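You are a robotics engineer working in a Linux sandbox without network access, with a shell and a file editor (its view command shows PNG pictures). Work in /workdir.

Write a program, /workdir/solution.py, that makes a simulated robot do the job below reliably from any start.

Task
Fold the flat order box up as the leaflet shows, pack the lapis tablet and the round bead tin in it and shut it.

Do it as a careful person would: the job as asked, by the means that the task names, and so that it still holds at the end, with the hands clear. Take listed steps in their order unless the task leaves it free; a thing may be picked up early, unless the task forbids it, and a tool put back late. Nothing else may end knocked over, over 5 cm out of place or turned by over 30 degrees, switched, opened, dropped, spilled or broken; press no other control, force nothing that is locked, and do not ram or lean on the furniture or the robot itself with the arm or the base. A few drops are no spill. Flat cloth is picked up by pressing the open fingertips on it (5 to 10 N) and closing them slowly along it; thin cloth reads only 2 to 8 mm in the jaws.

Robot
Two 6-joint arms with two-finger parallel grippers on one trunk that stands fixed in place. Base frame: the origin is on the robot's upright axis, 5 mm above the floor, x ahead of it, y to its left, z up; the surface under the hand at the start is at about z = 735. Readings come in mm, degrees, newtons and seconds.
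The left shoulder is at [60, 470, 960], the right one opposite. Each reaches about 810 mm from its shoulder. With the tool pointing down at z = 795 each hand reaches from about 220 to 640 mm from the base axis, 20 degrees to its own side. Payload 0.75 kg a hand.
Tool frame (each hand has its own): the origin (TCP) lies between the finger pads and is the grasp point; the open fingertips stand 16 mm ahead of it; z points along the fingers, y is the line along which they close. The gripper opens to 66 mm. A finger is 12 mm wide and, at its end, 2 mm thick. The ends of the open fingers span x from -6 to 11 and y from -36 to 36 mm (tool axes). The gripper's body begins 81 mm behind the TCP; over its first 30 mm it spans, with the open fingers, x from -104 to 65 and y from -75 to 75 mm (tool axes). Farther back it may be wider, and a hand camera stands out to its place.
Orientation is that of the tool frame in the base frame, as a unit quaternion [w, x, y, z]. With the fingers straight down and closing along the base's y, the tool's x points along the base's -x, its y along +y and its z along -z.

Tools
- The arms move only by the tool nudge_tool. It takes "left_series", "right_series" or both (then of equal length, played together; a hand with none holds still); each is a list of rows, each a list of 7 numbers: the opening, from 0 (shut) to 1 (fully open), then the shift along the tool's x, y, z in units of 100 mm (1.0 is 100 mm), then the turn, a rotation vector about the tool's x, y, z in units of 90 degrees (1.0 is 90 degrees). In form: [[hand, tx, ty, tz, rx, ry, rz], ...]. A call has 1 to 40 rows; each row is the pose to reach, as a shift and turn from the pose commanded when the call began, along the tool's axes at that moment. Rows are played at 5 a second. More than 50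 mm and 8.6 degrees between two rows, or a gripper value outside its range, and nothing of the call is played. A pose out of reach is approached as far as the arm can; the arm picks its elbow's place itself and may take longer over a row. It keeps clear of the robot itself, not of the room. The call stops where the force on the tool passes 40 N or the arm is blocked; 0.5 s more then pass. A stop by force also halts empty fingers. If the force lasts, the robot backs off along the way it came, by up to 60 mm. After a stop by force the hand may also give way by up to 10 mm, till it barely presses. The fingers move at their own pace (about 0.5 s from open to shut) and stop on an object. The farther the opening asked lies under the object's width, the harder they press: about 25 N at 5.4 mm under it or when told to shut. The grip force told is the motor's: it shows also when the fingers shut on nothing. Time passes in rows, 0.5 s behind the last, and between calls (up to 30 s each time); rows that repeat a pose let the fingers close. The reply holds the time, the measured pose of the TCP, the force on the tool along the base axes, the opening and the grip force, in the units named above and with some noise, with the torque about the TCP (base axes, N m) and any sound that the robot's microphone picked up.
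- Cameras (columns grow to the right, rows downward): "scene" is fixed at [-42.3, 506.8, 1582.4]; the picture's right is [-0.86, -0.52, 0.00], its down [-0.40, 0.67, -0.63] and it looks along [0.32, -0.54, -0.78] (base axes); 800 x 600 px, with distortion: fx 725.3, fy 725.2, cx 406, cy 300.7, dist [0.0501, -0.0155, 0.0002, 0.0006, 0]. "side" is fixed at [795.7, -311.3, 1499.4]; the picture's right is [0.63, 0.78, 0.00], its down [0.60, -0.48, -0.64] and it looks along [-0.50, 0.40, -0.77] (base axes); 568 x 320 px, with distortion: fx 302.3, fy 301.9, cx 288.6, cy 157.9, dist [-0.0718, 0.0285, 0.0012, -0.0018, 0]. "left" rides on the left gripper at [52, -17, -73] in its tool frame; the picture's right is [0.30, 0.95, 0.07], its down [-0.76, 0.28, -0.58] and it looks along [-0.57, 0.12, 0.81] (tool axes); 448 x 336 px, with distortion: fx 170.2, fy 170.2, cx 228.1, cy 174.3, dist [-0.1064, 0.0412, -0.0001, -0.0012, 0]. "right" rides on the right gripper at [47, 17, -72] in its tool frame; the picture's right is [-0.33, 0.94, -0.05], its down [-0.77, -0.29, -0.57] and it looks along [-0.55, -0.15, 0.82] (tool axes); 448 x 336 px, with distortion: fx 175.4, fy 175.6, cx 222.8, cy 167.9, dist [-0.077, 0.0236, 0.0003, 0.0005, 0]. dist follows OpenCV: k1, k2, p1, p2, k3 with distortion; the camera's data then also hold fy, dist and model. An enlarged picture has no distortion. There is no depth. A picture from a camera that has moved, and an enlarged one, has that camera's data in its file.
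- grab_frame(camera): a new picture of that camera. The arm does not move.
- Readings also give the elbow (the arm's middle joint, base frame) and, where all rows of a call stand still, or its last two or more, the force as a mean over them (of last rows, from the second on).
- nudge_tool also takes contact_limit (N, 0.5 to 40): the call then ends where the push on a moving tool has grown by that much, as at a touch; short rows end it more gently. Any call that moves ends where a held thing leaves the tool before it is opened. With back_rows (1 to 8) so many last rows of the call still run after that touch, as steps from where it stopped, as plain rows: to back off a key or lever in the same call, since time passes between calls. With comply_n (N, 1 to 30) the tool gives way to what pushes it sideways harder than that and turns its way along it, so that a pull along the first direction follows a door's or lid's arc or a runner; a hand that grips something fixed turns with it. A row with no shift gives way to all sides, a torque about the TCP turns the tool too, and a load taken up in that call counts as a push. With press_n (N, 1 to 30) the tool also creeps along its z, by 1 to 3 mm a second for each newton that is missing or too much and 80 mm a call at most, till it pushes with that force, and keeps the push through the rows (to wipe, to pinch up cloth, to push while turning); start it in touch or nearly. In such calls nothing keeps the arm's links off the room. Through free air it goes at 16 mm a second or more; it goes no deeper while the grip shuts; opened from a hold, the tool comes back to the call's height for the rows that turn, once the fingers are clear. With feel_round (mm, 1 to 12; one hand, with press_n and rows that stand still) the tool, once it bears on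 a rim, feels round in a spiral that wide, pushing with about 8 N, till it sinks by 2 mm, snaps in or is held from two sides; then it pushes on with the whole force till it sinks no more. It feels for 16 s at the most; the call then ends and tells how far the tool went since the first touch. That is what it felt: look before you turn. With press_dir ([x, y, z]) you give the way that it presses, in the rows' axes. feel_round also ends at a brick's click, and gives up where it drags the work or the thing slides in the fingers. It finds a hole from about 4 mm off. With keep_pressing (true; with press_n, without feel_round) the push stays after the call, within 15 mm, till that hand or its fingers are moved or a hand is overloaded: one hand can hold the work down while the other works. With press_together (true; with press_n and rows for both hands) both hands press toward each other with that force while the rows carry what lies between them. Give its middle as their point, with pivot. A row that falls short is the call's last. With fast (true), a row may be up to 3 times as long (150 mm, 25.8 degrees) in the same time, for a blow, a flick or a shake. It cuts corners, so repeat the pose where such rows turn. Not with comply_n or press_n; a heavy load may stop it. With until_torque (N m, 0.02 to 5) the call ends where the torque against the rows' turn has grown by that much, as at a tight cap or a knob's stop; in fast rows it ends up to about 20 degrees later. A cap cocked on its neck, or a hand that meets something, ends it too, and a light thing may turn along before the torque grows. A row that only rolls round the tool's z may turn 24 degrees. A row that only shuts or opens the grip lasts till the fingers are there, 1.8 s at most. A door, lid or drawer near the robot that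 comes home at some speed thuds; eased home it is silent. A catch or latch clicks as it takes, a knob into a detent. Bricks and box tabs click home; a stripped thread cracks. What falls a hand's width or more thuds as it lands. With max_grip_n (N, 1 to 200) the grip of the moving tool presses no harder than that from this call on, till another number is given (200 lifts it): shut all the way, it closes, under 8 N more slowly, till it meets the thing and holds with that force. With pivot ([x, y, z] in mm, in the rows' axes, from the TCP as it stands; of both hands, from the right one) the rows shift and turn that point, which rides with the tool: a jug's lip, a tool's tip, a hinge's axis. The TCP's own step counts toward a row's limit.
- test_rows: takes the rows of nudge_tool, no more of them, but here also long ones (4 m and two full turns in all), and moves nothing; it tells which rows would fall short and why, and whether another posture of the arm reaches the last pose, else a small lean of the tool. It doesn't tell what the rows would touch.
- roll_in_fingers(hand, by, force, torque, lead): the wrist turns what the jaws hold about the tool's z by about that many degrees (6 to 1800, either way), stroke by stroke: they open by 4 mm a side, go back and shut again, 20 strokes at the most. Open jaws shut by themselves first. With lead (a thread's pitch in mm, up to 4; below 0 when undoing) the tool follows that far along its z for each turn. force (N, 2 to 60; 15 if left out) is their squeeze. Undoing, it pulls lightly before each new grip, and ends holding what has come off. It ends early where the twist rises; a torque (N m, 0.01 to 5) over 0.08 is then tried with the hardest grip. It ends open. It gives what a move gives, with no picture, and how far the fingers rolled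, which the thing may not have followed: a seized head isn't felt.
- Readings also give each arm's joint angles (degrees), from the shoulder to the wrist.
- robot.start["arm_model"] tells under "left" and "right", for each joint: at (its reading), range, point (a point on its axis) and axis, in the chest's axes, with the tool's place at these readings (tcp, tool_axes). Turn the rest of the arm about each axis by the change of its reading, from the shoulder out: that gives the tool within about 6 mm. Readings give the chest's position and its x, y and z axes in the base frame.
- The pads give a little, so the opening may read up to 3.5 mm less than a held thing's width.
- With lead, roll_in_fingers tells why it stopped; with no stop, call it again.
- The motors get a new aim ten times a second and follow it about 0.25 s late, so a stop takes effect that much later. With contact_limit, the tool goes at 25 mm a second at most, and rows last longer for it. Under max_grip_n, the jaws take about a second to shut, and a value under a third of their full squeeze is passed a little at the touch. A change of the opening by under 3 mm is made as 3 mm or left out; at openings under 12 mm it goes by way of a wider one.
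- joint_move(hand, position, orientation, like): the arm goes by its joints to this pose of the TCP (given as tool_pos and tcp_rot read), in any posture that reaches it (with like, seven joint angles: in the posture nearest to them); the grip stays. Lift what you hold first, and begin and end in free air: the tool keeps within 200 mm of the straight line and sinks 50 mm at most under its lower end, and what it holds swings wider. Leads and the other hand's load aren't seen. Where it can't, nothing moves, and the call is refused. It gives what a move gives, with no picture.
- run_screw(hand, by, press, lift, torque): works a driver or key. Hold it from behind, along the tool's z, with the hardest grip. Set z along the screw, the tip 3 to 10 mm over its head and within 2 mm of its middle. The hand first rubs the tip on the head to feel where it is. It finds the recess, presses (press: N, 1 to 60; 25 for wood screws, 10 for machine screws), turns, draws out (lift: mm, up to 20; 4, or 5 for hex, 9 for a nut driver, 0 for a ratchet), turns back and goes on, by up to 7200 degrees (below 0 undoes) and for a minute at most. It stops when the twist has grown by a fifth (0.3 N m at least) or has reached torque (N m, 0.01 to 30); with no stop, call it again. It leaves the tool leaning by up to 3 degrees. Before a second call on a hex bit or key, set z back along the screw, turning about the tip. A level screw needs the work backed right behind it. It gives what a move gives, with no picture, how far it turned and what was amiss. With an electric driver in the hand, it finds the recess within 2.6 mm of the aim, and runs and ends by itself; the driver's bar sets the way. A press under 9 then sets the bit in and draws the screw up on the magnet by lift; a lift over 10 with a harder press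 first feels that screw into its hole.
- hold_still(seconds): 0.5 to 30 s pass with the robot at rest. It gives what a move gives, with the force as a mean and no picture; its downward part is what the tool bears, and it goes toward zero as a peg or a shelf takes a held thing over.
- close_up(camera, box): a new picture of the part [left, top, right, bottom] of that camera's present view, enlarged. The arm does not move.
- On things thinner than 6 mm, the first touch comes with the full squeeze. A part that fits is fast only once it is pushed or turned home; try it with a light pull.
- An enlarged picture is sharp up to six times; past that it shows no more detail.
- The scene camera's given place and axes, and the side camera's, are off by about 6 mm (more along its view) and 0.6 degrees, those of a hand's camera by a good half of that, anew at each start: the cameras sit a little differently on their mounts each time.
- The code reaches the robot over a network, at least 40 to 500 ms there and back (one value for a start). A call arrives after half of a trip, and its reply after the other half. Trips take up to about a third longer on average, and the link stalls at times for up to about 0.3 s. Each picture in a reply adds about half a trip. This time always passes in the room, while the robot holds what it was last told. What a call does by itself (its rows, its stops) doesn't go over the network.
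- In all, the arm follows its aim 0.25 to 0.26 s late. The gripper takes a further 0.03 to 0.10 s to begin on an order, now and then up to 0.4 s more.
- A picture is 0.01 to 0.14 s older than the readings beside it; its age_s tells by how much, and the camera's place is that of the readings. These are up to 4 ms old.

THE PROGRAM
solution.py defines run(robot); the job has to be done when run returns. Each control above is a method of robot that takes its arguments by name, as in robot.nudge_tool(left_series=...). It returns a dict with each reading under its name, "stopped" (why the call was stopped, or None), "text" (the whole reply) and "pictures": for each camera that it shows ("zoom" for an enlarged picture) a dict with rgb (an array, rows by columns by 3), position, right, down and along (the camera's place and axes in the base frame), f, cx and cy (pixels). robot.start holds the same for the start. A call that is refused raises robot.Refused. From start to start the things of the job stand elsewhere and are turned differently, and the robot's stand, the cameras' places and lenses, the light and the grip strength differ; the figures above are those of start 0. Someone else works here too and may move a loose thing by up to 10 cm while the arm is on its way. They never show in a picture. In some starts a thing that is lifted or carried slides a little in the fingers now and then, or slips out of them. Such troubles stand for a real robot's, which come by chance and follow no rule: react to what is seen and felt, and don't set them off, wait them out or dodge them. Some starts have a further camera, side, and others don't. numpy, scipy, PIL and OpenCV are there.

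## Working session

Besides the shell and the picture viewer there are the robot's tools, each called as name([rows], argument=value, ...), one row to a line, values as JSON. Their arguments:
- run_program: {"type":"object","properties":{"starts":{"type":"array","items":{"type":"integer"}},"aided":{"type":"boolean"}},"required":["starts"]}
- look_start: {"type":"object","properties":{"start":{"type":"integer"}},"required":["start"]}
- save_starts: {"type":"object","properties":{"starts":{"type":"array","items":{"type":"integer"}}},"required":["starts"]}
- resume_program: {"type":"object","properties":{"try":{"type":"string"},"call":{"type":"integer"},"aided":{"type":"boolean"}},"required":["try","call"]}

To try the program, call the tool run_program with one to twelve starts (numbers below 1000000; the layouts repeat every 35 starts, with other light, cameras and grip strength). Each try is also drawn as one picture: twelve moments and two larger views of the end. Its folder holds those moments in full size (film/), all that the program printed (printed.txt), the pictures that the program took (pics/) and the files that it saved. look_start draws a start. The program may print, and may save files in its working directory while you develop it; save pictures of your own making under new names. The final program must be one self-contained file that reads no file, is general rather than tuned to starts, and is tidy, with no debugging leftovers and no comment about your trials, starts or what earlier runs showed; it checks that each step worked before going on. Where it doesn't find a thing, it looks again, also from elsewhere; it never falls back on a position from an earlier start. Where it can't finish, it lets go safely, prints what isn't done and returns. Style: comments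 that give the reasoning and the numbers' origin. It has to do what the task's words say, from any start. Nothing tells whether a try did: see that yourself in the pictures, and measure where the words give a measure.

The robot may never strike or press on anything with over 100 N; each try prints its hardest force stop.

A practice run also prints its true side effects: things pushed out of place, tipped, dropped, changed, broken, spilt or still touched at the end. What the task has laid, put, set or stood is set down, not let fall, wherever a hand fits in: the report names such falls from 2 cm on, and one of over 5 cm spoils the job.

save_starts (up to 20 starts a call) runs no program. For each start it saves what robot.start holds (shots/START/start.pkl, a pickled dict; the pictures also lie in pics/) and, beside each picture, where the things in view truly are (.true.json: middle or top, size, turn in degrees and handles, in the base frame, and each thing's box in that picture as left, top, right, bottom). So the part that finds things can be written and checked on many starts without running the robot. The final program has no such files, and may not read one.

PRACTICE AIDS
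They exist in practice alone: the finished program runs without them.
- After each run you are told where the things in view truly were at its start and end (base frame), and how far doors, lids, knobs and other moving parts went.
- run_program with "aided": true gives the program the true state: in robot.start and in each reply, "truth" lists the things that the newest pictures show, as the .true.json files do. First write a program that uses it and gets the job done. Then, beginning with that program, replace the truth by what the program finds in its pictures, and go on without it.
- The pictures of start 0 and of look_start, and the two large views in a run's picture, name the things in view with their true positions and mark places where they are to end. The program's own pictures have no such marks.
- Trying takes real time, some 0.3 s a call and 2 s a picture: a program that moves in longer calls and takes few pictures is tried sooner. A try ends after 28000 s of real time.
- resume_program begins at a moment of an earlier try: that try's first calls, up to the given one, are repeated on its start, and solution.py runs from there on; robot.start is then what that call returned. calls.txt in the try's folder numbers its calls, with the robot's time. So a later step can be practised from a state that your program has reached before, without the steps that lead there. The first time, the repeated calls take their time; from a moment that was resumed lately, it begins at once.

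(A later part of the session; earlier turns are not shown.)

```bash
cd /workdir && cat src/10_geometry.py src/15_hand.py src/20_arm.py src/30_box.py
```

```text
import re
from collections import namedtuple
from contextlib import suppress
from functools import lru_cache
from itertools import product

import cv2
import numpy as np
from numpy.linalg import inv, norm
from scipy.optimize import least_squares
from scipy.spatial.distance import cdist
from scipy.spatial.transform import Rotation


class Trouble(Exception):
    """A step could not be brought off."""


# ---------------------------------------------------------------- geometry

X, Y, Z = np.eye(3)


def unit(v):
    v = np.asarray(v, float)
    return v / norm(v)


def sin(deg):
    return np.sin(np.radians(deg))


def cos(deg):
    return np.cos(np.radians(deg))


def rx(a):
    return np.array([[1, 0, 0], [0, cos(a), -sin(a)], [0, sin(a), cos(a)]])


def ry(a):
    return np.array([[cos(a), 0, sin(a)], [0, 1, 0], [-sin(a), 0, cos(a)]])


def rz(a):
    return np.array([[cos(a), -sin(a), 0], [sin(a), cos(a), 0], [0, 0, 1]])


def about(axis, deg):
    return Rotation.from_rotvec(unit(axis) * deg, degrees=True).as_matrix()


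def heading(v):
    return np.degrees(np.arctan2(v[1], v[0]))


def wrap(deg):
    return (deg + 180) % 360 - 180


def pose(place=(0, 0, 0), axes=np.eye(3)):
    T = np.eye(4)
    T[:3, :3], T[:3, 3] = axes, place
    return T


def apply(T, points):
    return np.asarray(points, float) @ T[:3, :3].T + T[:3, 3]


def small(v):
    """The pose of a shift (mm) and a rotation vector (degrees)."""
    return pose(v[:3], cv2.Rodrigues(np.radians(np.asarray(v[3:6], float)))[0])


def between(A, B):
    """The shift and turn that lead from pose A to pose B, in A's axes."""
    D = inv(A) @ B
    return np.r_[D[:3, 3], Rotation.from_matrix(D[:3, :3]).as_rotvec(degrees=True)]


def aim(along, closing):
    """Tool axes with the fingers pointing `along`, closing as nearly along `closing` as can be."""
    z = unit(along)
    y = unit(closing - z * np.dot(z, closing))
    return np.column_stack([np.cross(y, z), y, z])


def raised(T, by):
    return pose(Z * by) @ T


def robust_fit(misses, doubt, values, rounds=4, trust=1.0):
    """Least squares in which a miss beyond 1 counts less and less, and each value is expected
    within its `doubt` of zero. Gives the values and their covariance."""
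    for _ in range(rounds):
        now = misses(values)
        slopes = np.array([misses(values + step) - now for step in np.diag(doubt) / 1000]) * 1000
        weighted = trust * slopes / (1 + now ** 2)
        covariance = inv(weighted @ slopes.T + np.eye(len(doubt)))
        values = values - doubt * (covariance @ (weighted @ now + values / doubt))
    return values, covariance * np.outer(doubt, doubt)


def paint(size, polygons):
    mask = np.zeros(size[::-1], np.uint8)
    for polygon in polygons:
        cv2.fillPoly(mask, [np.round(polygon * 16).astype(np.int32)], 1, shift=4)
    return mask


def lookup(mask, pixels):
    at = np.clip(np.round(pixels).astype(int), 0, np.array(mask.shape[1::-1]) - 1)
    return mask[at[..., 1], at[..., 0]]


class Grid:
    """A part of the table as seen from above, in square cells."""

    def __init__(self, low, high, cell):
        self.low, self.cell = np.asarray(low, float)[:2], cell
        self.xy = np.stack(np.meshgrid(*[np.arange(low[i], high[i] + cell / 2, cell) for i in (0, 1)]), -1)

    def at(self, height):
        return np.dstack([self.xy, np.full(self.xy.shape[:2], height)])

    def index(self, points):
        return (np.asarray(points)[..., :2] - self.low) / self.cell

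    def paint(self, polygons):
        return paint(self.xy.shape[1::-1], map(self.index, polygons)) > 0

    def hull(self, points):
        return self.paint([cv2.convexHull(np.float32(points[:, :2]))[:, 0]])

    def distance(self, mask):
        """How far each cell lies outside the mask, in mm; inside it, below zero."""
        outside, inside = (cv2.distanceTransform(np.uint8(m), cv2.DIST_L2, 5).clip(0, 999) for m in (~mask, mask))
        return (outside - inside + mask - .5) * self.cell


TABLE = Grid((0, -800), (900, 700), 5)      # all that the arms can reach


# ---------------------------------------------------------------- the hands

# A finger is a wedge, 9.7 by 2 mm at its tip. Per mm back from there, its half width, its
# thickness and the gap at its inner face grow by this much, and its middle drifts by this much
# along the tool's x (measured in pictures of it).
FINGER_WIDENS, FINGER_THICKENS, FINGER_GAP, FINGER_DRIFT = .275, .34, .09, -.075


def on_finger(side, opening, across, through, back):
    """A finger's point, `across` its width (-1 to 1) and `through` its thickness (0 to 1)."""
    grown = np.minimum(back, 65)
    y = opening / 2 + FINGER_GAP * grown + through * (2 + FINGER_THICKENS * grown)
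    return np.stack([across * (4.85 + FINGER_WIDENS * grown) + FINGER_DRIFT * grown, side * y, -back], -1)


def balls(xs, ys, zs, radius):
    return [(x, y, z, radius) for x in xs for y in ys for z in zs]


# The rest of a hand as balls that cover it, from the fingertips (measured in pictures of it).
HAND_BODY = np.array(balls((-29, -4, 21), range(-69, 70, 23), [-96], 12)     # the fingers' rail
                     + balls((-22, -4), (-15, 15), [-124], 26)               # motor
                     + balls([-4], [0], (-165, -205), 34)                    # wrist
                     + balls((-97, -70), (-11, 11), [-131], 25)              # housing on the back
                     + balls((30, 50), (-17, 17), [-100], 15))               # camera


@lru_cache(None)
def hand_balls(opening):
    """The whole hand as balls; the first eight are the fingers."""
    back = np.array([8, 22, 42, 64])
    return np.vstack([np.column_stack([on_finger(side, opening, 0, .5, back), 4 + FINGER_WIDENS * back])
                      for side in (1, -1)] + [HAND_BODY])


# ---------------------------------------------------------------- the arms

TIP = pose([4, 0, 16])      # every pose in this program is that of the fingertips, not the TCP
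OPEN = 66.0
ROW_UNITS = np.repeat([100., 90.], 3)
# Link lengths, from the joint points in arm_model: the upper arm is cranked 60 by 300.
UPPER, CRANK = np.hypot(60, 300), np.degrees(np.arctan2(60, 300))
FOREARM, HAND = 300.0, 200.0
TOOL_AT_ZERO = np.array([[0, 0, 1.], [0, 1, 0], [-1, 0, 0]])
# A joint rests off its command by SAG degrees per N m of weight, give or take the PLAY that
# friction holds it in (measured as reading minus command; the rest is learnt while moving).
SAG = np.array([.26, .175, .11, .55, .43, 1.6])
PLAY = np.array([.21, .6, .48, .2, .27, .25])
PLAY_PER_NM = np.array([0, .07, 0, 0, 0, 0])

# A point of a path: the fingertips' pose, the opening (None keeps it) and a force to bear on with.
Step = namedtuple("Step", "pose grip push", defaults=(None, np.zeros(3)))


class Arm:
    """One arm's kinematics, with the errors between command, reading and true pose."""

    def __init__(self, name, start):
        model = start["arm_model"][name]
        self.name = name
        self.side = 1 if name == "left" else -1
        self.shoulder = np.add(model["point"][1], [0, 0, start["chest position"][2]])
        self.limits = np.delete(model["range"], 2, 0)
        self.offset = np.zeros(6)       # true joint angle minus reading
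        self.flex = np.zeros(6)         # more of that, per N m of weight
        self.way = np.zeros(6)          # which way each joint last turned, -1 to 1
        self.learnt = np.zeros((2, 6))  # what SAG and PLAY miss, turning down and turning up
        self.update(start)
        self.sent = self.q
        self.goal = self.tip
        self.grip = self.width
        self.push = np.zeros(3)
        self.free = True
        self.in_step = False            # whether `sent` is known, or only guessed from the reading

    def update(self, reply):
        w, *xyz = reply[self.name + "_tcp_rot"]
        axes = Rotation.from_quat([*xyz, w]).as_matrix()
        self.read = pose(reply[self.name + "_tool_pos"], axes) @ TIP
        # The pose is steadier than the angles told; these only pick the wrist's posture.
        told = np.delete(reply[self.name + "_joint angles"], 2)
        told[[0, 3, 5]] *= -self.side
        self.q = self.solve(self.read, told)
        self.width = reply[self.name + "_grip_width"]
        self.force = np.array(reply[self.name + "_wrist_force"])

    def chain(self, q):
        """Fingertip pose, elbow, wrist and the six joint axes."""
        waist = rz(q[0])
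        elbow = self.shoulder + waist @ ry(q[1] + CRANK) @ Z * UPPER
        fore = waist @ ry(q[1] + q[2] - 90) @ rx(q[3])
        wrist = elbow + fore[:, 0] * FOREARM
        hand = fore @ ry(q[4]) @ rx(q[5])
        axes = np.array([Z, waist[:, 1], waist[:, 1], fore[:, 0], fore[:, 1], hand[:, 0]])
        return pose(wrist + hand[:, 0] * HAND, hand @ TOOL_AT_ZERO) @ TIP, elbow, wrist, axes

    def forward(self, q):
        return self.chain(q)[0]

    def tcp(self, q):
        return self.forward(q) @ inv(TIP)

    def solve(self, T, like=None):
        """Joint angles for a pose; out of reach, those of the stretched arm."""
        w = apply(T, -TIP[:3, 3] - HAND * Z) - self.shoulder
        d = np.clip(norm(w), 50, UPPER + FOREARM - .01)
        q0 = heading(w)
        q1 = heading([w[2], norm(w[:2])]) - CRANK - np.degrees(
            np.arccos((UPPER ** 2 + d * d - FOREARM ** 2) / (2 * UPPER * d)))
        q2 = CRANK + np.degrees(np.arccos((d * d - UPPER ** 2 - FOREARM ** 2) / (2 * UPPER * FOREARM)))
        W = (rz(q0) @ ry(q1 + q2 - 90)).T @ T[:3, :3] @ TOOL_AT_ZERO.T
        q = np.array([q0, q1, q2, heading([-W[2, 0], W[1, 0]]),
                      np.degrees(np.arccos(np.clip(W[0, 0], -1, 1))), heading([W[0, 2], W[0, 1]])])
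        flipped = wrap(q * [1, 1, 1, 1, -1, 1] + [0, 0, 0, 180, 0, 180])
        if like is not None and abs(flipped - like).sum() < abs(q - like).sum():
            return flipped
        return q

    def slack(self, q):
        """Degrees left to the nearest joint limit, or to an elbow too straight to steer."""
        return min((q - self.limits[:, 0]).min(), (self.limits[:, 1] - q).min(), q[2] - CRANK - 10)

    def body(self, q, opening):
        """Balls (x, y, z, radius) that cover the fingers, the rest of the hand and the forearm."""
        T, elbow, wrist, _ = self.chain(q)
        hand = hand_balls(round(opening))
        forearm = np.linspace([*wrist, 36], [*elbow, 42], 7)
        return np.vstack([np.column_stack([apply(T, hand[:, :3]), hand[:, 3]]), forearm])

    def weight(self, q):
        """Torque of the links' weight on each joint, N m (rough masses: only its shape matters)."""
        T, elbow, wrist, axes = self.chain(q)
        places = np.array([self.shoulder, self.shoulder, elbow, wrist, wrist, wrist])
        torque = np.zeros(6)
        for kg, centre, borne_by in ((.8, .3 * self.shoulder + .7 * elbow, 2), (.75, (elbow + wrist) / 2, 3),
                                     (.9, apply(T, [-16, 0, -136]), 6)):
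            lever = (centre - places) / 1000
            torque[:borne_by] += (9.81 * kg * (lever[:, 0] * axes[:, 1] - lever[:, 1] * axes[:, 0]))[:borne_by]
        return torque

    def torque(self, q, force):
        """Joint torques, N m, that make the fingertips bear on with this force."""
        T, elbow, wrist, axes = self.chain(q)
        places = np.array([self.shoulder, self.shoulder, elbow, wrist, wrist, wrist])
        return (np.cross(T[:3, 3] - places, force) * axes).sum(1) / 1000

    def true_pose(self, q):
        return self.forward(q + self.offset + self.flex * self.weight(q))

    @property
    def tip(self):
        return self.true_pose(self.q)

    def reading_for(self, T, like=None):
        q = self.solve(T, like)
        return q - self.offset - self.flex * self.weight(q)

    def lag(self, q, way):
        """Reading minus command for joints that came to rest turning that way."""
        load = self.weight(q)
        learnt = (self.learnt[0] * (1 - way) + self.learnt[1] * (1 + way)) / 2
        return SAG * load - way * (PLAY + PLAY_PER_NM * abs(load)) + learnt

    def learn(self, rate):
        miss = np.clip(self.q - self.sent - self.lag(self.q, self.way), -.6, .6)
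        self.learnt[0] += rate * miss * (self.way < -.9)
        self.learnt[1] += rate * miss * (self.way > .9)
        self.learnt = np.clip(self.learnt, -1.5, 1.5)


class Arms:
    """Moves both arms through true fingertip poses, ahead of their sag and friction."""

    def __init__(self, robot):
        self.robot = robot
        self.left, self.right = self.both = Arm("left", robot.start), Arm("right", robot.start)
        self.clicks = 0

    def other(self, arm):
        return self.left if arm is self.right else self.right

    def call(self, tool, **arguments):
        try:
            reply = getattr(self.robot, tool)(**arguments)
        except self.robot.Refused as refusal:
            for arm in self.both:
                arm.goal = arm.tip
            raise Trouble(f"a move was refused: {refusal}") from refusal
        for arm in self.both:
            arm.update(reply)
        self.clicks += reply["text"].count("click")
        return reply

    def swing(self, arm, T):
        """Go by the joints, through free air. This also tells us the command anew."""
        q = arm.reading_for(T)
        way = np.sign(q - arm.q)
        sent = q - arm.lag(q, way)
        tcp = arm.tcp(sent)
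        like = np.insert(sent, 2, 0)
        like[[0, 4, 6]] *= -arm.side
        self.call("joint_move", hand=arm.name, position=tcp[:3, 3].tolist(), like=like.tolist(),
                  orientation=np.roll(Rotation.from_matrix(tcp[:3, :3]).as_quat(), 1).tolist())
        arm.way, arm.sent, arm.goal, arm.in_step = way, sent, T, True

    def move(self, paths, speed=120, free=True, rest=0, **options):
        """Follow {arm: [Step or pose, ...]} at `speed` mm/s; lists of equal length go in step.
        `free` says that the hands end in the air, so the joints' lag can be learnt from them."""
        legs = {arm: [p if isinstance(p, Step) else Step(p) for p in (path if isinstance(path, list) else [path])]
                for arm, path in paths.items()}
        rows = {arm: [] for arm in legs}
        state = {arm: (Step(arm.goal, arm.grip, arm.push), arm.way,
                       arm.q if arm.free else arm.reading_for(arm.goal, arm.q)) for arm in legs}
        for k in range(max(map(len, legs.values()))):
            ends = {arm: leg[min(k, len(leg) - 1)] for arm, leg in legs.items()}
            spans = {arm: between(state[arm][0].pose, ends[arm].pose) for arm in legs}
            # Five rows a second. A degree of turn counts as 4 mm, what it moves the wrist by,
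            # and a newton as 1 mm, what the arm gives under it.
            length = max(max(norm(s[:3]), 4 * norm(s[3:]), norm(ends[arm].push - state[arm][0].push))
                         for arm, s in spans.items())
            count = int(length * 5 / speed + .9) or 1
            for arm, end in ends.items():
                begin, way, q = state[arm]
                end = end._replace(grip=begin.grip) if end.grip is None else end
                for t in np.arange(1, count + 1) / count:
                    before, q = q, arm.reading_for(begin.pose @ small(spans[arm] * t), q)
                    if arm.slack(q) < 2:
                        raise Trouble(f"the {arm.name} arm cannot reach {q.round()}")
                    way = np.clip(way + (q - before) / .04, -1, 1)
                    push = begin.push + (end.push - begin.push) * t
                    extra = SAG * arm.torque(q, push) if push.any() else 0
                    if end.push.any():
                        way = way * np.minimum(1, abs(q - before) / .02)   # at rest, friction needs no help
                    rows[arm].append((q - arm.lag(q, way) + extra, begin.grip + (end.grip - begin.grip) * t))
                state[arm] = end, way, q
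        for arm in legs:
            rows[arm] += rows[arm][-1:] * rest
            (arm.goal, arm.grip, arm.push), arm.way, _ = state[arm]
            arm.free = free
        done = self.play(rows, options)
        if done and free:
            for arm in legs:
                arm.learn(.5)
        return done

    def play(self, rows, options):
        """Send joint-space rows as nudges, halving any that pass 50 mm or 8.6 degrees."""
        todo = [{arm: (arm.tcp(q), grip) for arm, (q, grip) in zip(rows, row)} for row in zip(*rows.values())]
        while todo:
            first = last = {arm: (arm.tcp(arm.sent), arm.grip) for arm in self.both}
            series = []
            while todo and len(series) < 40:
                steps = {arm: between(last[arm][0], T) for arm, (T, _) in todo[0].items()}
                if any(norm(s[:3]) > 49 or norm(s[3:]) > 8.3 for s in steps.values()):
                    todo.insert(0, {arm: (last[arm][0] @ small(s / 2), todo[0][arm][1]) for arm, s in steps.items()})
                    continue
                last = todo.pop(0)
                series.append({arm: [min(grip / OPEN, 1), *(between(first[arm][0], T) / ROW_UNITS).tolist()]
                               for arm, (T, grip) in last.items()})
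                if any(norm(row[4:]) > 1.3 for row in series[-1].values()):
                    break       # a rotation vector wraps round at half a turn
            reply = self.call("nudge_tool", **options,
                              **{arm.name + "_series": [row[arm] for row in series] for arm in last})
            for arm, (T, _) in last.items():
                arm.sent = arm.solve(T @ TIP, arm.q)
            if reply["stopped"] or "short by" in reply["text"]:
                for arm in self.both:
                    arm.sent, arm.in_step = arm.q - arm.lag(arm.q, 0 * arm.way), False
                let_go = re.search(r"row (\d+).*left the tool", reply["text"])
                if not let_go:
                    for arm in self.both:
                        arm.goal, arm.push = arm.tip, np.zeros(3)
                    return False
                # Card that gives way in the jaws stops a call like a lost load, and slackens both
                # hands. Go on: whoever carries something checks the grip afterwards.
                left = [{arm: (first[arm][0] @ small(row[1:] * ROW_UNITS), row[0] * OPEN) for arm, row in both.items()}
                        for both in series[int(let_go[1]) - 1:]]
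                todo = [{**first, **row} for row in left + todo]
        return True

    def settle(self, arm, within=1.0):
        """Repeat the goal until the fingertips read that near to it."""
        for _ in range(4):
            if norm(between(arm.tip, arm.goal)[:3]) < within:
                break
            self.move({arm: arm.goal})


# ---------------------------------------------------------------- the box

# The blank as it lies flat, in mm from the middle of its floor, measured in pictures of it:
# y runs to the front wall, x to the far side, z up from the table.
CARD = 3.0
SIDE_X, EAR_Y, FRONT_Y, BACK_Y, WING_X = 81.5, 73.3, 76.5, -76.7, 77.0      # creases
WALL = 48.0
LID_Y, FLAP_Y = BACK_Y - WALL, -267.9
FRONT_END, BACK_END = 177.5, -307.0
EAR_IN, EAR_OUT = 84.5, 127.3
SIDES = {-1: "near", 1: "far"}

# `out` points from the crease at `hinge` out over the panel.
Panel = namedtuple("Panel", "parent hinge out outline")


def mirrored(*half):
    return np.array(half + tuple((-x, y) for x, y in half[::-1]), np.float32)


def make_panels():
    panels = {
        "floor": Panel(None, BACK_Y * Y, Y, mirrored((SIDE_X, BACK_Y), (SIDE_X, FRONT_Y))),
        "front wall": Panel("floor", FRONT_Y * Y, Y, mirrored((82.6, FRONT_Y), (82.6, 124.6))),
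        "wall top": Panel("front wall", 124.6 * Y, Y, mirrored((78.3, 124.6), (78.3, 131.4))),
        "inner wall": Panel("wall top", 131.4 * Y, Y, mirrored(
            (78.3, 131.4), (75.5, FRONT_END), (62, FRONT_END), (60, 180.5), (29, 180.5), (27, FRONT_END))),
        "back wall": Panel("floor", BACK_Y * Y, -Y, mirrored((81.3, LID_Y), (81.3, BACK_Y))),
        "lid": Panel("back wall", LID_Y * Y, -Y, mirrored((77.3, FLAP_Y), (77.3, LID_Y))),
        "flap": Panel("lid", FLAP_Y * Y, -Y, mirrored((60.5, BACK_END), (72, FLAP_Y)))}
    for k, name in SIDES.items():
        def shape(*corners):
            return (np.array(corners) * [k, 1])[::k].astype(np.float32)

        panels[name + " side"] = Panel("floor", k * SIDE_X * X, k * X, shape(
            (SIDE_X, -EAR_Y), (129.3, -EAR_Y), (129.3, EAR_Y), (SIDE_X, EAR_Y)))
        panels[name + " front ear"] = Panel(name + " side", EAR_Y * Y, Y, shape(
            (EAR_IN, EAR_Y), (EAR_OUT, EAR_Y), (EAR_OUT, 113.6), (117.3, 133), (EAR_IN, 133)))
        panels[name + " back ear"] = Panel(name + " side", -EAR_Y * Y, -Y, shape(
            (EAR_IN, -127.6), (117.5, -127.6), (EAR_OUT, -108), (EAR_OUT, -EAR_Y), (EAR_IN, -EAR_Y)))
        panels[name + " wing"] = Panel("lid", k * WING_X * X, k * X, shape(
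            (WING_X, -260), (117, -245), (117, -174), (109, -158), (101, -146), (93, -137), (85, -132),
            (WING_X, -131)))
    return panels


PANELS = make_panels()


def rim(outline, step=4):
    """Points along an anticlockwise outline, clear of its corners, and its outward normals there."""
    points, normals = [], []
    for a, b in zip(outline, np.roll(outline, -1, 0)):
        length, along = norm(b - a), unit(b - a)
        for t in np.linspace(2.5, length - 2.5, int((length - 3) / step)):
            points.append([*a + along * t, CARD / 2])
            normals.append([along[1], -along[0], 0])
    return np.array(points), np.array(normals)


RIMS = {name: rim(panel.outline) for name, panel in PANELS.items()}


def slab(name):
    """The corners of a panel's two faces."""
    outline = PANELS[name].outline
    return [np.column_stack([outline, np.full(len(outline), z)]) for z in (0, CARD)]


def creased(name, angle):
    """How a fold of `angle` degrees moves a panel against its parent."""
    panel = PANELS[name]
    hinge = panel.hinge + CARD / 2 * Z
    turn = rx(angle * panel.out[1]) if panel.out[1] else ry(-angle * panel.out[0])
    return pose(hinge - turn @ hinge, turn)


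class Box:
    """Where the box stands and how far each crease is folded. The floor's angle is how far the
    tray is tipped up about its back crease."""

    def __init__(self, frame, angles=None):
        self.frame = frame
        self.angles = dict(angles or dict.fromkeys(PANELS, 0.0))

    def folded(self, changes):
        return Box(self.frame, {**self.angles, **changes})

    def put(self, frame):
        return Box(frame, self.angles)

    def places(self):
        """For each panel, the pose that takes its flat coordinates into the base frame."""
        places = {None: self.frame}
        for name, panel in PANELS.items():
            places[name] = places[panel.parent] @ creased(name, self.angles[name])
        del places[None]
        return places

    def faces(self):
        return [apply(T, face) for name, T in self.places().items() for face in slab(name)]

    def edges(self):
        return np.vstack([apply(T, RIMS[name][0][::3]) for name, T in self.places().items()])

    def middles(self):
        """Points on the panels, half way in from their edges."""
        return np.vstack([apply(T, (RIMS[name][0][::3] + RIMS[name][0].mean(0)) / 2) for name, T in self.places().items()])

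    def card(self):
        return np.vstack([self.edges(), self.middles()[::2]])

    def swept(self, frame):
        """Its edges all along the way to another place."""
        way = between(self.frame, frame)
        return np.vstack([self.put(self.frame @ small(way * part)).edges() for part in np.linspace(0, 1, 6)])

    def moving(self, shapes):
        """The corners that differ among these shapes, in all their places."""
        corners = np.array([np.vstack(self.folded(shape).faces()) for shape in shapes])
        return corners[:, np.ptp(corners, axis=0).max(1) > 1].reshape(-1, 3)


def any_of(choices):
    """The shapes, each a {crease: angle}, that can be chosen from {crease: angles}."""
    return [dict(zip(choices, angles)) for angles in product(*choices.values())]
```

```bash
cd /workdir && cat src/40_room.py src/50_bench.py
```

```text
# ---------------------------------------------------------------- keeping clear

DECK_FRONT, DECK_TOP = 173, 842     # the robot's own deck, between its shoulders
LEAFLET_HEIGHT, LEAFLET_LEAN = 280, .4      # its board is 265 high and leans back by 0.5 of that
AMPLE = 20                          # mm of room to spare, beyond which more is no better


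def hands_margin(one, other):
    """The hands' places are known well against each other and the card, and the balls stand out
    over them by 2 mm or more, so there each mm counts four times."""
    return 4 * ((cdist(one[:, :3], other[:, :3]) - one[:, None, 3] - other[:, 3]).min() + 2)


def from_deck(body):
    x, z = (body[:, [0, 2]] - [DECK_FRONT, DECK_TOP]).T
    return (np.hypot(np.maximum(x, 0), np.maximum(z, 0)) + np.minimum(np.maximum(x, z), 0) - body[:, 3]).min()


class Room:
    """The table, and what the arms have to keep clear of."""

    def __init__(self):
        self.table = 738.0      # about; the cameras find it to a mm
        self.to_edge = self.to_leaflet = np.full(TABLE.xy.shape[:2], 999.)

    def chart(self, views, blank):
        """The mat's outline is the table's. What hides much of it from all views is the leaflet."""
        def parts(mask):
            return cv2.connectedComponents(cv2.morphologyEx(np.uint8(mask), cv2.MORPH_OPEN, np.ones((3, 3))))[1]

        seen, _, votes = np.sum([view.shows(TABLE.at(self.table)) for view in views], 0)
        mat = votes > seen / 6
        free = parts(mat | (TABLE.distance(TABLE.paint(blank.faces())) < 8))
        free = free == lookup(free, TABLE.index(blank.frame[:3, 3]))
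        table = TABLE.hull(TABLE.xy[free & mat])
        x, y = np.moveaxis(TABLE.xy, -1, 0)
        hidden = ~free & ((TABLE.distance(table) < -20) | (x > 400) & (y < 100))
        wide = parts(TABLE.distance(hidden) < -28)      # wider than an item
        leaflet = np.isin(wide, wide[(wide > 0) & (x > 560) & (abs(y - blank.frame[1, 3]) < 250)])
        self.to_edge, self.to_leaflet = -TABLE.distance(table), TABLE.distance(hidden & (TABLE.distance(leaflet) < 42))

    def footing(self, points):
        """How far these points are from the table's edge; its wooden border is over 20 mm wide."""
        return lookup(self.to_edge, TABLE.index(points)) + 20

    def from_leaflet(self, points):
        height = points[..., 2] - self.table
        beside = lookup(self.to_leaflet, TABLE.index(points - LEAFLET_LEAN * height[..., None] * X))
        return np.maximum(beside, height - LEAFLET_HEIGHT) - 3

    def margin(self, arm, step, card):
        """Room to spare for an arm at this step, in mm, and its body there. A degree to a joint's
        limit, or to the straight wrist that cannot be steered, counts as 2 mm."""
        q = arm.solve(step.pose)
        body = arm.body(q, step.grip)
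        z, radius, deck = *body.T[2:], from_deck(body)
        q = q - arm.offset
        if step.push.any() and deck < 50:       # a push is a command beyond the touch, and the robot guards its commands
            deck = min(deck, from_deck(arm.body(q + SAG * arm.torque(q, step.push), step.grip)) + 4)
        # The fingers may touch the table and the card.
        return min(AMPLE, 2 * (arm.slack(q) - 5), 2 * (q[4] - 10), deck,
                   (self.from_leaflet(body[:, :3]) - radius).min(), 2 * (z - radius - self.table)[8:].min(),
                   4 * ((cdist(body[8:, :3], card) - radius[8:, None]).min(initial=AMPLE) + 3)), body


def slanted(arm, lean, tilt=0.0, turn=0.0):
    """A hand that leans back toward its own side, tilts its top along x, and closes along x."""
    return rz(turn) @ ry(tilt) @ aim([0, -arm.side * sin(lean), -cos(lean)], arm.side * X)


class Mover(Arms):
    """Takes the hands from one piece of work to the next."""

    def __init__(self, robot, room):
        super().__init__(robot)
        self.room = room
        self.card = np.zeros((0, 3))    # points all over the box

    def margin(self, arm, steps):
        """Room to spare along a path, with the other hand where it is."""
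        other = self.other(arm)
        beside = other.body(other.solve(other.tip), other.width)
        return min(min(spare, hands_margin(body, beside) / 2)
                   for spare, body in (self.room.margin(arm, step, self.card) for step in steps))

    def over(self, arm, T, height):
        lowest = (arm.body(arm.solve(T), OPEN) @ [0, 0, 1, -1]).min()
        return raised(T, max(0, self.room.table + height - lowest))

    def lift(self, arm, height):
        """Let go of any push and rise until all of the hand is that high over the table."""
        T = self.over(arm, arm.goal, height)
        if T[2, 3] > arm.goal[2, 3] + 3 or arm.push.any():
            self.move({arm: [arm.goal, T]}, 160)

    def cross(self, arm, step, height):
        """Rise, and cross by the joints, clear of the other arm, to the place above `step`."""
        self.lift(arm, height)
        first, last = arm.solve(arm.goal), arm.solve(self.over(arm, step.pose, height))

        def by_way_of(*stops):
            return [Step(arm.forward(q), step.grip) for a, b in zip(stops, stops[1:])
                    for q in np.linspace(a, b, int(abs(b - a).max() / 7) + 2)[1:]]

        def aside(q, back, out, up):
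            return arm.solve(pose([-back, arm.side * out, up]) @ arm.forward(q))

        def spare(steps):
            dip = max(self.over(arm, s.pose, height)[2, 3] - s.pose[2, 3] for s in steps)
            return min(self.margin(arm, steps), AMPLE + 10 - 2 * dip)

        route = by_way_of(first, last)
        if spare(route) < AMPLE:
            route = max([route] + [by_way_of(first, aside(first, *by), aside(last, *by), last) for by in (
                (0, 40, 20), (0, 90, 40), (0, 150, 60), (0, 0, 80), (50, 0, 40), (50, 80, 60))], key=spare)
        if spare(route) < -6:
            raise Trouble(f"the {arm.name} hand has no way through")
        if not self.move({arm: route}, 200):
            raise Trouble(f"the {arm.name} hand met something on its way")


# ---------------------------------------------------------------- the bench

# Work is told in the box's frame. A way to do a hand's part of it is a dict of named strokes, each
# a list of steps; the hand comes down from above to the one named hover. A scene gives the ways that
# each of the hands working at one time has to choose from.
Choice = namedtuple("Choice", "margin ways bodies")
CARRY_HEIGHT = WALL + 18


def at(point, axes, grip, finger=0, push=(0, 0, 0)):
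    """A step for the middle between the fingertips, or for the finger on that side of it."""
    return Step(pose(point, axes) @ pose([0, -finger * grip / 2, 0]), grip, np.array(push, float))


def above(step, by):
    return Step(raised(step.pose, by), step.grip)


def placed(frame, step):
    return Step(frame @ step.pose, step.grip, frame[:3, :3] @ step.push)


def pins(arm, spots, brace=0):
    """Ways to pin the card to the table with the shut fingers, side by side: one fingertip alone
    would pierce it. The soft joints pass on 0.6 of a push, so this gives about 20 N."""
    return [dict(hover=[at([x, y, 32], axes, 0)], press=[at([x, y, 4], axes, 0), at([x, y, 4], axes, 0, 0, (brace, 0, -33))])
            for x, y in spots for roll, turn, lean in product((0, 180), (0, 15, -15, 30), (36, 45, 26))
            for axes in [slanted(arm, lean, 0, turn * arm.side) @ rz(roll)]]


def side_pinch(arm, box, k, y, lean):
    a = box.angles[SIDES[k] + " side"]
    return at([k * (SIDE_X + 24 * cos(a)), y, CARD / 2 + 24 * sin(a)], slanted(arm, lean), 30)


class Bench:
    """The robot at its table, with what it knows of the things on it."""

    def __init__(self, robot):
        self.room = Room()
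        self.arms = Mover(robot, self.room)
        self.left, self.right = self.arms.both
        self.eyes = Eyes(robot, self.room, self.arms.both)
        self.calibration = Calibration([self.eyes.cameras[arm.name] for arm in self.arms.both])
        self.box = Box(pose([400, 0, self.room.table]))
        self.items = {}

    def know(self, box):
        self.box, self.arms.card = box, box.card()

    # ------------------------------------------------------------ moving about the box

    def choose(self, box, scene, least=-6):
        """The ways with the most room for this scene, the first among equals; None if none has
        more than `least`. A raised lid or inner wall is no obstacle: it is what the hands work on."""
        card, rated = box.folded({"back wall": 0, "lid": 0, "wall top": 90, "inner wall": 90}).card(), []
        for arm, ways in scene.items():
            rated.append([])
            for way in ways:
                margin, bodies = AMPLE, []
                for step in sum(way.values(), [above(step, 80 - step.pose[2, 3]) for step in way.get("hover", [])]):
                    spare, body = self.room.margin(arm, placed(box.frame, step), card)
                    margin = min(margin, spare)
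                    bodies.append(body)
                    if margin <= least:
                        break
                else:
                    rated[-1].append((margin, way, np.vstack(bodies)))
            if not rated[-1]:
                return None
        best = None
        for pair in product(*[sorted(options, key=lambda option: -option[0]) for options in rated]):
            margins, ways, bodies = zip(*pair)
            if min(margins) > least:
                margin = min(*margins, hands_margin(*bodies) if len(pair) > 1 else AMPLE)
                if margin > least:
                    least, best = margin, Choice(margin, ways, bodies)
        return best

    def ways(self, scene):
        choice = self.choose(self.box, scene)
        if not choice:
            raise Trouble("the hands have no room")
        return choice.ways

    def headroom(self):
        return max(self.arms.card[:, 2].max(initial=0) - self.room.table, 20) + 22

    def together(self, strokes, speed=60, rest=0):
        paths = {arm: [placed(self.box.frame, step) for step in stroke] for arm, stroke in strokes.items()}
        if not self.arms.move(paths, speed, False, rest):
            raise Trouble("a hand was stopped")

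    def go(self, arm, stroke, speed=60, rest=0):
        self.together({arm: stroke}, speed, rest)

    def grip(self, arm, opening):
        """Open or shut the jaws. A push is taken off first, or the hand would jump."""
        self.arms.move({arm: [arm.goal] * (4 * arm.push.any()) + [Step(arm.goal, opening)]}, free=False, rest=3)

    def approach(self, arm, step):
        """Bring a hand above a step, see that the box is still where it was, and come down."""
        self.arms.cross(arm, placed(self.box.frame, step), self.headroom())
        aimed = self.box.frame @ step.pose
        self.look(arm)
        if norm(between(aimed, self.box.frame @ step.pose)[:3]) > 15:
            raise Trouble("the box has moved")
        if not self.arms.move({arm: placed(self.box.frame, step)}, 140):
            raise Trouble(f"the {arm.name} hand met something")
        self.arms.settle(arm)

    def pin(self, arm, way):
        self.approach(arm, *way["hover"])
        self.go(arm, way["press"], 45)

    def park(self, *arms):
        for arm in arms:
            self.arms.cross(arm, at([320, arm.side * 340, self.room.table + 160], slanted(arm, 15), OPEN), self.headroom())
            if not arm.in_step:
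                self.arms.swing(arm, raised(arm.goal, 10))

    # ------------------------------------------------------------ looking

    def look(self, *arms, shapes=()):
        """Follow the box in new pictures, with a choice of shapes if that is in doubt. If it is
        not where it was, search the 15 cm by which a hand or someone else may have moved it, but
        not the leaflet, which has boxes printed on it."""
        views = self.eyes.close_ups(padded(np.vstack([self.box.folded(shape).edges() for shape in [{}, *shapes]]), 30), arms)
        box = recognise(views, self.box, shapes)
        if misfit(views, box) > .02:
            views, turns = [self.eyes.whole(name) for name in self.eyes.cameras], heading(box.frame[:, 0]) + np.arange(-50, 51, 5)
            allowed = (norm(TABLE.xy - self.box.frame[:2, 3], axis=-1) < 150) & (self.room.to_leaflet > 50)
            found = sorted((find_box(view, self.box, turns, allowed) for view in views), key=lambda found: -found[0])
            boxes = [recognise(views, guess, shapes) for _, guess in found[:3]] + [box]
            box = boxes[likeness(views, boxes, TABLE).argmax()]
            if misfit(views, box) > .06:
                raise Trouble("the box is not to be seen")
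        self.know(box)

    def measure(self, shapes, *arms):
        """See, enlarged, which of these shapes the box has; gives its angles."""
        views = self.eyes.close_ups(padded(self.box.moving(shapes), 20), arms)
        self.know(fit_shape(views, self.box, shapes))
        return [self.box.angles[name] for name in shapes[0]]

    def overlook(self):
        """Bring the left hand's camera steeply over the box, higher than its lid can stand."""
        self.arms.cross(self.left, at(self.box.frame[:3, 3] + [-60, 120, 225], slanted(self.left, -5), OPEN), self.headroom())

    def expect(self, angles):
        self.know(self.box.folded(angles))

    def lookouts(self, arm):
        """Steps from which a hand's camera has the table in view, in postures that differ much."""
        return [at([x, arm.side * y, self.room.table + z], slanted(arm, lean, tilt, arm.side * turn), OPEN)
                for x, y, z, lean, tilt, turn in ((380, 330, 242, 10, 0, 0), (330, 200, 262, 0, 15, 60), (330, 350, 162, 30, -15, 20))]

    def survey(self):
        """Find the blank, the arms' errors, the table and the leaflet."""
        for arm in self.arms.both:      # an arm may be all but straight: 40 mm less bends it by 25 degrees
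            nearer = pose(40 * unit((arm.shoulder - arm.goal[:3, 3]) * [1, 1, 0])) @ arm.goal
            self.arms.swing(arm, self.arms.over(arm, nearer, 200))
        for _ in range(3):
            views = []
            for arm in sorted(self.arms.both, key=lambda arm: arm.side * arm.tip[1, 3]):
                for step in self.lookouts(arm):
                    self.arms.cross(arm, step, 100)
                    views.append(self.eyes.whole(arm.name))
                any(map(self.calibration.sight_fingers, views[-3:]))
            fixed = [self.eyes.whole(name) for name in self.eyes.fixed]
            self.calibration.lies.append(self.find_blank(views + fixed).frame)
            for camera in self.calibration.cameras:
                camera.balance(views, Box(self.calibration.lies[-1]))
            for view in views:
                self.calibration.sight_blank(view)
            self.chart(views + fixed)
            if self.calibrate():
                return self.chart(views + fixed)
        raise Trouble("the flat box is not to be found")

    def find_blank(self, views):
        """Of the likeliest places in all views, the one where most of its outline fits."""
        def fitting(found):
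            _, blank, view = found
            count, _ = fit_camera(view, lambda reach: box_outline(view, blank, reach))
            view.pose = view.camera.true_pose(view)
            return count

        found = [(*find_box(view, self.box, range(first, first + 180, 5)), view) for view in views for first in (-90, 90)]
        return max(sorted(found, key=lambda found: -found[0])[:6], key=fitting)[1]

    def adopt_calibration(self):
        self.know(Box(self.calibration.lies[-1]))
        self.room.table = self.box.frame[2, 3]
        for view in self.eyes.close_ups(padded(self.box.edges(), 40), ()):
            view.camera.balance([view], self.box)
            count, _ = fit_camera(view, lambda reach: box_outline(view, self.box, reach), (40, 20, 8, 4, 2), (8, 1))
            if count > 70:
                view.camera.mount = view.pose @ inv(view.told) @ view.camera.told

    def chart(self, views):
        self.adopt_calibration()
        for view in views:
            view.pose = view.camera.true_pose(view)
        self.room.chart(views, self.box)
        for name in ITEMS:
            self.spot(name, views)

    def calibrate(self):
        """Sight the blank from near by, in postures like those of the work."""
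        x, y, z = self.box.frame[:3, 3]
        for arm in self.arms.both:
            near = np.array([np.clip(x, 340, 420), arm.side * max(arm.side * y, -40), z])
            for ahead, out, up, lean, tilt in ((-80, 110, 60, 10, 0), (-60, 100, 100, 25, 30), (0, 30, 80, 40, 0),
                                               (90, 110, 60, 25, 0), (60, 100, 90, 20, -35)):
                step = max((at(near + [ahead + shift, arm.side * out, up], slanted(arm, lean, tilt), OPEN)
                            for shift in (0, -40, 40, -80)), key=lambda step: self.arms.margin(arm, [step]))
                if self.arms.margin(arm, [step]) > 10:
                    self.arms.cross(arm, step, 50)
                    self.calibration.sight_blank(self.eyes.whole(arm.name))
            self.park(arm)
        return self.calibration.agrees()

    def from_items(self, points, but=None):
        """How far these points are from any item but this one."""
        return np.min([np.full(points.shape[:-1], 999)] + [
            beyond(item.size, (points[..., :2] - item.frame[:2, 3]) @ item.frame[:2, :2])
            for item in self.items.values() if item and item.name != but], 0)

    def spot(self, name, views, area=Grid((150, -450), (750, 550), 2.5), needed=.85):
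        """Look for an item on the table, away from the other one."""
        to_edge, to_leaflet = (lookup(chart, TABLE.index(area.xy)) for chart in (self.room.to_edge, self.room.to_leaflet))
        allowed = (to_edge > -5) & (to_leaflet > 10) & (self.from_items(area.xy, name) > 15)
        self.items[name] = find_item(views, name, area, self.box, to_edge < 12, np.where(allowed, needed, 2))
        return self.items[name]

    def spot_near(self, name, place, arm=None):
        """Look closely. Just where the item is expected, half the evidence will do."""
        area = Grid(place - 80, place + 80, 1.5)
        return self.spot(name, self.eyes.close_ups(padded(place, 90), [arm or self.left]), area,
                         np.where(norm(area.xy - place[:2], axis=-1) < 12, .45, .9))

    def seek(self, name):
        """Look for an item all over the table, from one place after the other."""
        views = []
        for step in self.lookouts(self.left):
            self.arms.cross(self.left, step, self.headroom())
            views += [self.eyes.whole(camera) for camera in self.eyes.cameras]
            if self.spot(name, views):
                return self.items[name]
        raise Trouble(f"the {name} is not to be found")

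    # ------------------------------------------------------------ carrying

    def grasp(self, item, places):
        """The left hand's best way to take an item across its width and set it down at one of these
        places: the room to spare, the item's frame, the hand's pose in that frame, and the place."""
        def spare(frame):
            tips = apply(frame, [OPEN / 2 * Y, -OPEN / 2 * Y])
            return min(self.arms.margin(self.left, [Step(raised(frame @ hand, up), OPEN) for up in (0, 70)]),
                       self.from_items(tips, item.name).min(), cdist(tips[:, :2], walls).min(initial=99) - 6)

        ways, walls = [], self.arms.card[self.arms.card[:, 2] > self.room.table + 8, :2]
        for lean in (0, 12, -12, 25, -25):      # more would catch on the box's walls
            hand = pose(Z * (3 + 5 * sin(abs(lean))), ry(lean) @ aim(-Z, Y))
            frame, place = max(alike(item), key=spare), max(places, key=spare)
            ways.append((min(spare(frame), spare(place)), frame, hand, place))
        return max(ways, key=lambda way: way[0])

    def carry(self, name, places, boxed=False):
        """Take an item to one of these places, and see that it lies there. Places that are `boxed`
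        are told in the box's frame, and go with it if it is moved meanwhile."""
        def ground():
            return self.box.frame if boxed else pose()

        for _ in range(8):
            item = self.items[name] or self.seek(name)
            spare, planned, hand, place = self.grasp(item, [ground() @ place for place in places])
            place = inv(ground()) @ place
            if spare < 2:
                self.draw_near(item, (ground() @ place)[:3, 3])
                continue
            self.arms.cross(self.left, Step(planned @ hand, OPEN), CARRY_HEIGHT)
            item = self.spot_near(name, planned[:3, 3])
            if not item:
                continue
            frame = min(alike(item), key=lambda frame: norm(between(planned, frame)))
            if norm(between(planned, frame)) > 12:
                continue
            self.items[name] = None
            if self.deliver(frame @ hand, lambda: ground() @ place @ hand, item.size[1]):
                item = self.spot_near(name, (ground() @ place)[:3, 3])
                if item and norm((item.frame - ground() @ place)[:2, 3]) < 15:
                    return
        raise Trouble(f"the {name} keeps getting away")

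    def deliver(self, origin, target, width):
        """Grip at one pose and let go at the one that `target` gives; says whether the hand kept
        hold on the way. If there is no way, or something lies in its place, the item is put back."""
        def holds():
            return arm.width > width - 9

        def lower(T):
            arms.move({arm: [raised(T, arm.goal[2, 3] - T[2, 3]), raised(T, 20)]}, 140)
            arms.move({arm: Step(T, push=-3 * Z)}, 35, False, 1)
            return arm.tip[2, 3] < T[2, 3] + 12     # the items are 16 mm high or more

        arm, arms = self.left, self.arms
        arms.move({arm: Step(raised(origin, 24), OPEN)}, 140)
        arms.settle(arm)
        arms.move({arm: origin}, 40, False)
        self.grip(arm, width - 14)
        arms.lift(arm, 15)
        try:
            if holds():
                arms.cross(arm, Step(target(), arm.grip), CARRY_HEIGHT)
                self.look(arm)
                arms.cross(arm, Step(target(), arm.grip), CARRY_HEIGHT)
            if holds() and not lower(target()):
                raise Trouble("its place is taken")
        except Trouble:
            arms.lift(arm, CARRY_HEIGHT)
            lower(origin)
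        held = holds()
        if held:
            self.grip(arm, min(OPEN, arm.width + 14))
        arms.lift(arm, 80)
        return held

    def drag(self, arm, step, shift):
        """Press on something at this step and take it along: the pads hold better than the mat."""
        self.arms.move({arm: [step] * 6 + [placed(pose(shift), step)]}, 40, False, press_n=5,
                       press_dir=(-step.pose[2, :3]).tolist())
        arm.in_step = False
        self.park(arm)

    def draw_near(self, item, target):
        """Drag an item that the hand cannot take: to its target if that is near, else toward the left
        shoulder, as straight as the box, the other item and the table's edge allow."""
        def merit(way):
            arm, step, shift = way
            end = place + shift
            around = min(cdist([end[:2]], self.box.edges()[:, :2]).min(), self.from_items(end, item.name), self.room.footing(end))
            return min(around / 4, self.arms.margin(arm, [step, above(step, 40), placed(pose(shift), step)]))

        self.park(*self.arms.both)
        place, ways = item.frame[:3, 3], []
        shifts = [90 * rz(heading(self.left.shoulder - place) + turn) @ X for turn in (0, -25, 25, -50, 50)]
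        if norm(target - place) < 50:
            shifts = [(target - place) * [1, 1, 0]]
        # The arm reaches farthest with the hand leaning far, on the item's near half.
        for shift, lean, nearer, arm in product(shifts, (15, 25, 35, 40, 45), (0, 8), self.arms.both):
            back = unit((arm.shoulder - place) * [1, 1, 0])
            axes = about(np.cross(Z, back), lean) @ aim(-Z, np.cross(Z, back))
            ways += [(arm, at(place + (item.size[2] + 3) * Z + nearer * back, axes @ rz(roll), 18), shift) for roll in (0, 180)]
        arm, step, shift = max(ways, key=merit)
        self.arms.cross(arm, step, self.headroom())
        item = self.spot_near(item.name, place, arm)
        if item and norm(item.frame[:3, 3] - place) < 8:
            self.drag(arm, step, shift)
            self.spot_near(item.name, place + shift * .7)
        else:
            self.park(arm)

    def slide(self, frame):
        """Wipe the flat blank part of the way to a new place, under two fingertips."""
        wanted = (frame - self.box.frame)[:3, 3]
        wanted *= min(1, 115 / norm(wanted))
        shift = 1.1 * wanted + 9 * unit(wanted)     # the pads slip by a tenth, and the soft arm trails
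        # Pressed on the line through its middle, it does not turn. A hand that pushes away from
        # its shoulder wedges itself against the table, so pulling counts for more.
        spots = [np.clip([0, -50, 4] + ahead * unit(shift) @ self.box.frame[:3, :3], (-25, -200, 4), (25, 150, 4))
                 for ahead in (0, 50, 110, 200)]
        ways = [(arm, placed(self.box.frame, at(spot, slanted(arm, lean), 60)))
                for spot in spots for lean in (15, 30) for arm in self.arms.both]
        arm, step = max(ways, key=lambda way: self.arms.margin(way[0], [way[1], placed(pose(shift), way[1])])
                        - 10 * max(0, unit(shift) @ unit(self.box.frame[:3, 3] - way[0].shoulder)))
        self.approach(arm, above(placed(inv(self.box.frame), step), 5))
        self.know(self.box.put(pose(wanted) @ self.box.frame))
        self.drag(arm, step, shift)
        self.look(arm)

    def shift(self, frame):
        """Carry the box by a raised side, to a new place or as far that way as a hand reaches."""
        pinches = [(arm, side_pinch(arm, self.box, k, y, lean)) for y in (0, -30, 30) for lean in (15, 30, 5)
                   for k in SIDES if self.box.angles[SIDES[k] + " side"] > 55 for arm in self.arms.both]
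        for part in (1, .7, .4):
            goal = self.box.frame @ small(between(self.box.frame, frame) * part)
            ends = [(T, self.box.put(T).card()) for T in (self.box.frame, goal)]
            margins = [min(self.room.margin(arm, placed(T, above(pinch, up)), card)[0] for T, card in ends for up in (0, 50))
                       for arm, pinch in pinches]
            if max(margins) > 4:
                break
        arm, pinch = pinches[np.argmax(margins)]
        self.approach(arm, pinch)
        self.grip(arm, 0)
        self.know(self.box.put(goal))
        self.go(arm, [pinch._replace(grip=0)], 80)
        self.grip(arm, pinch.grip)
        self.park(arm)
        self.look(arm)
```

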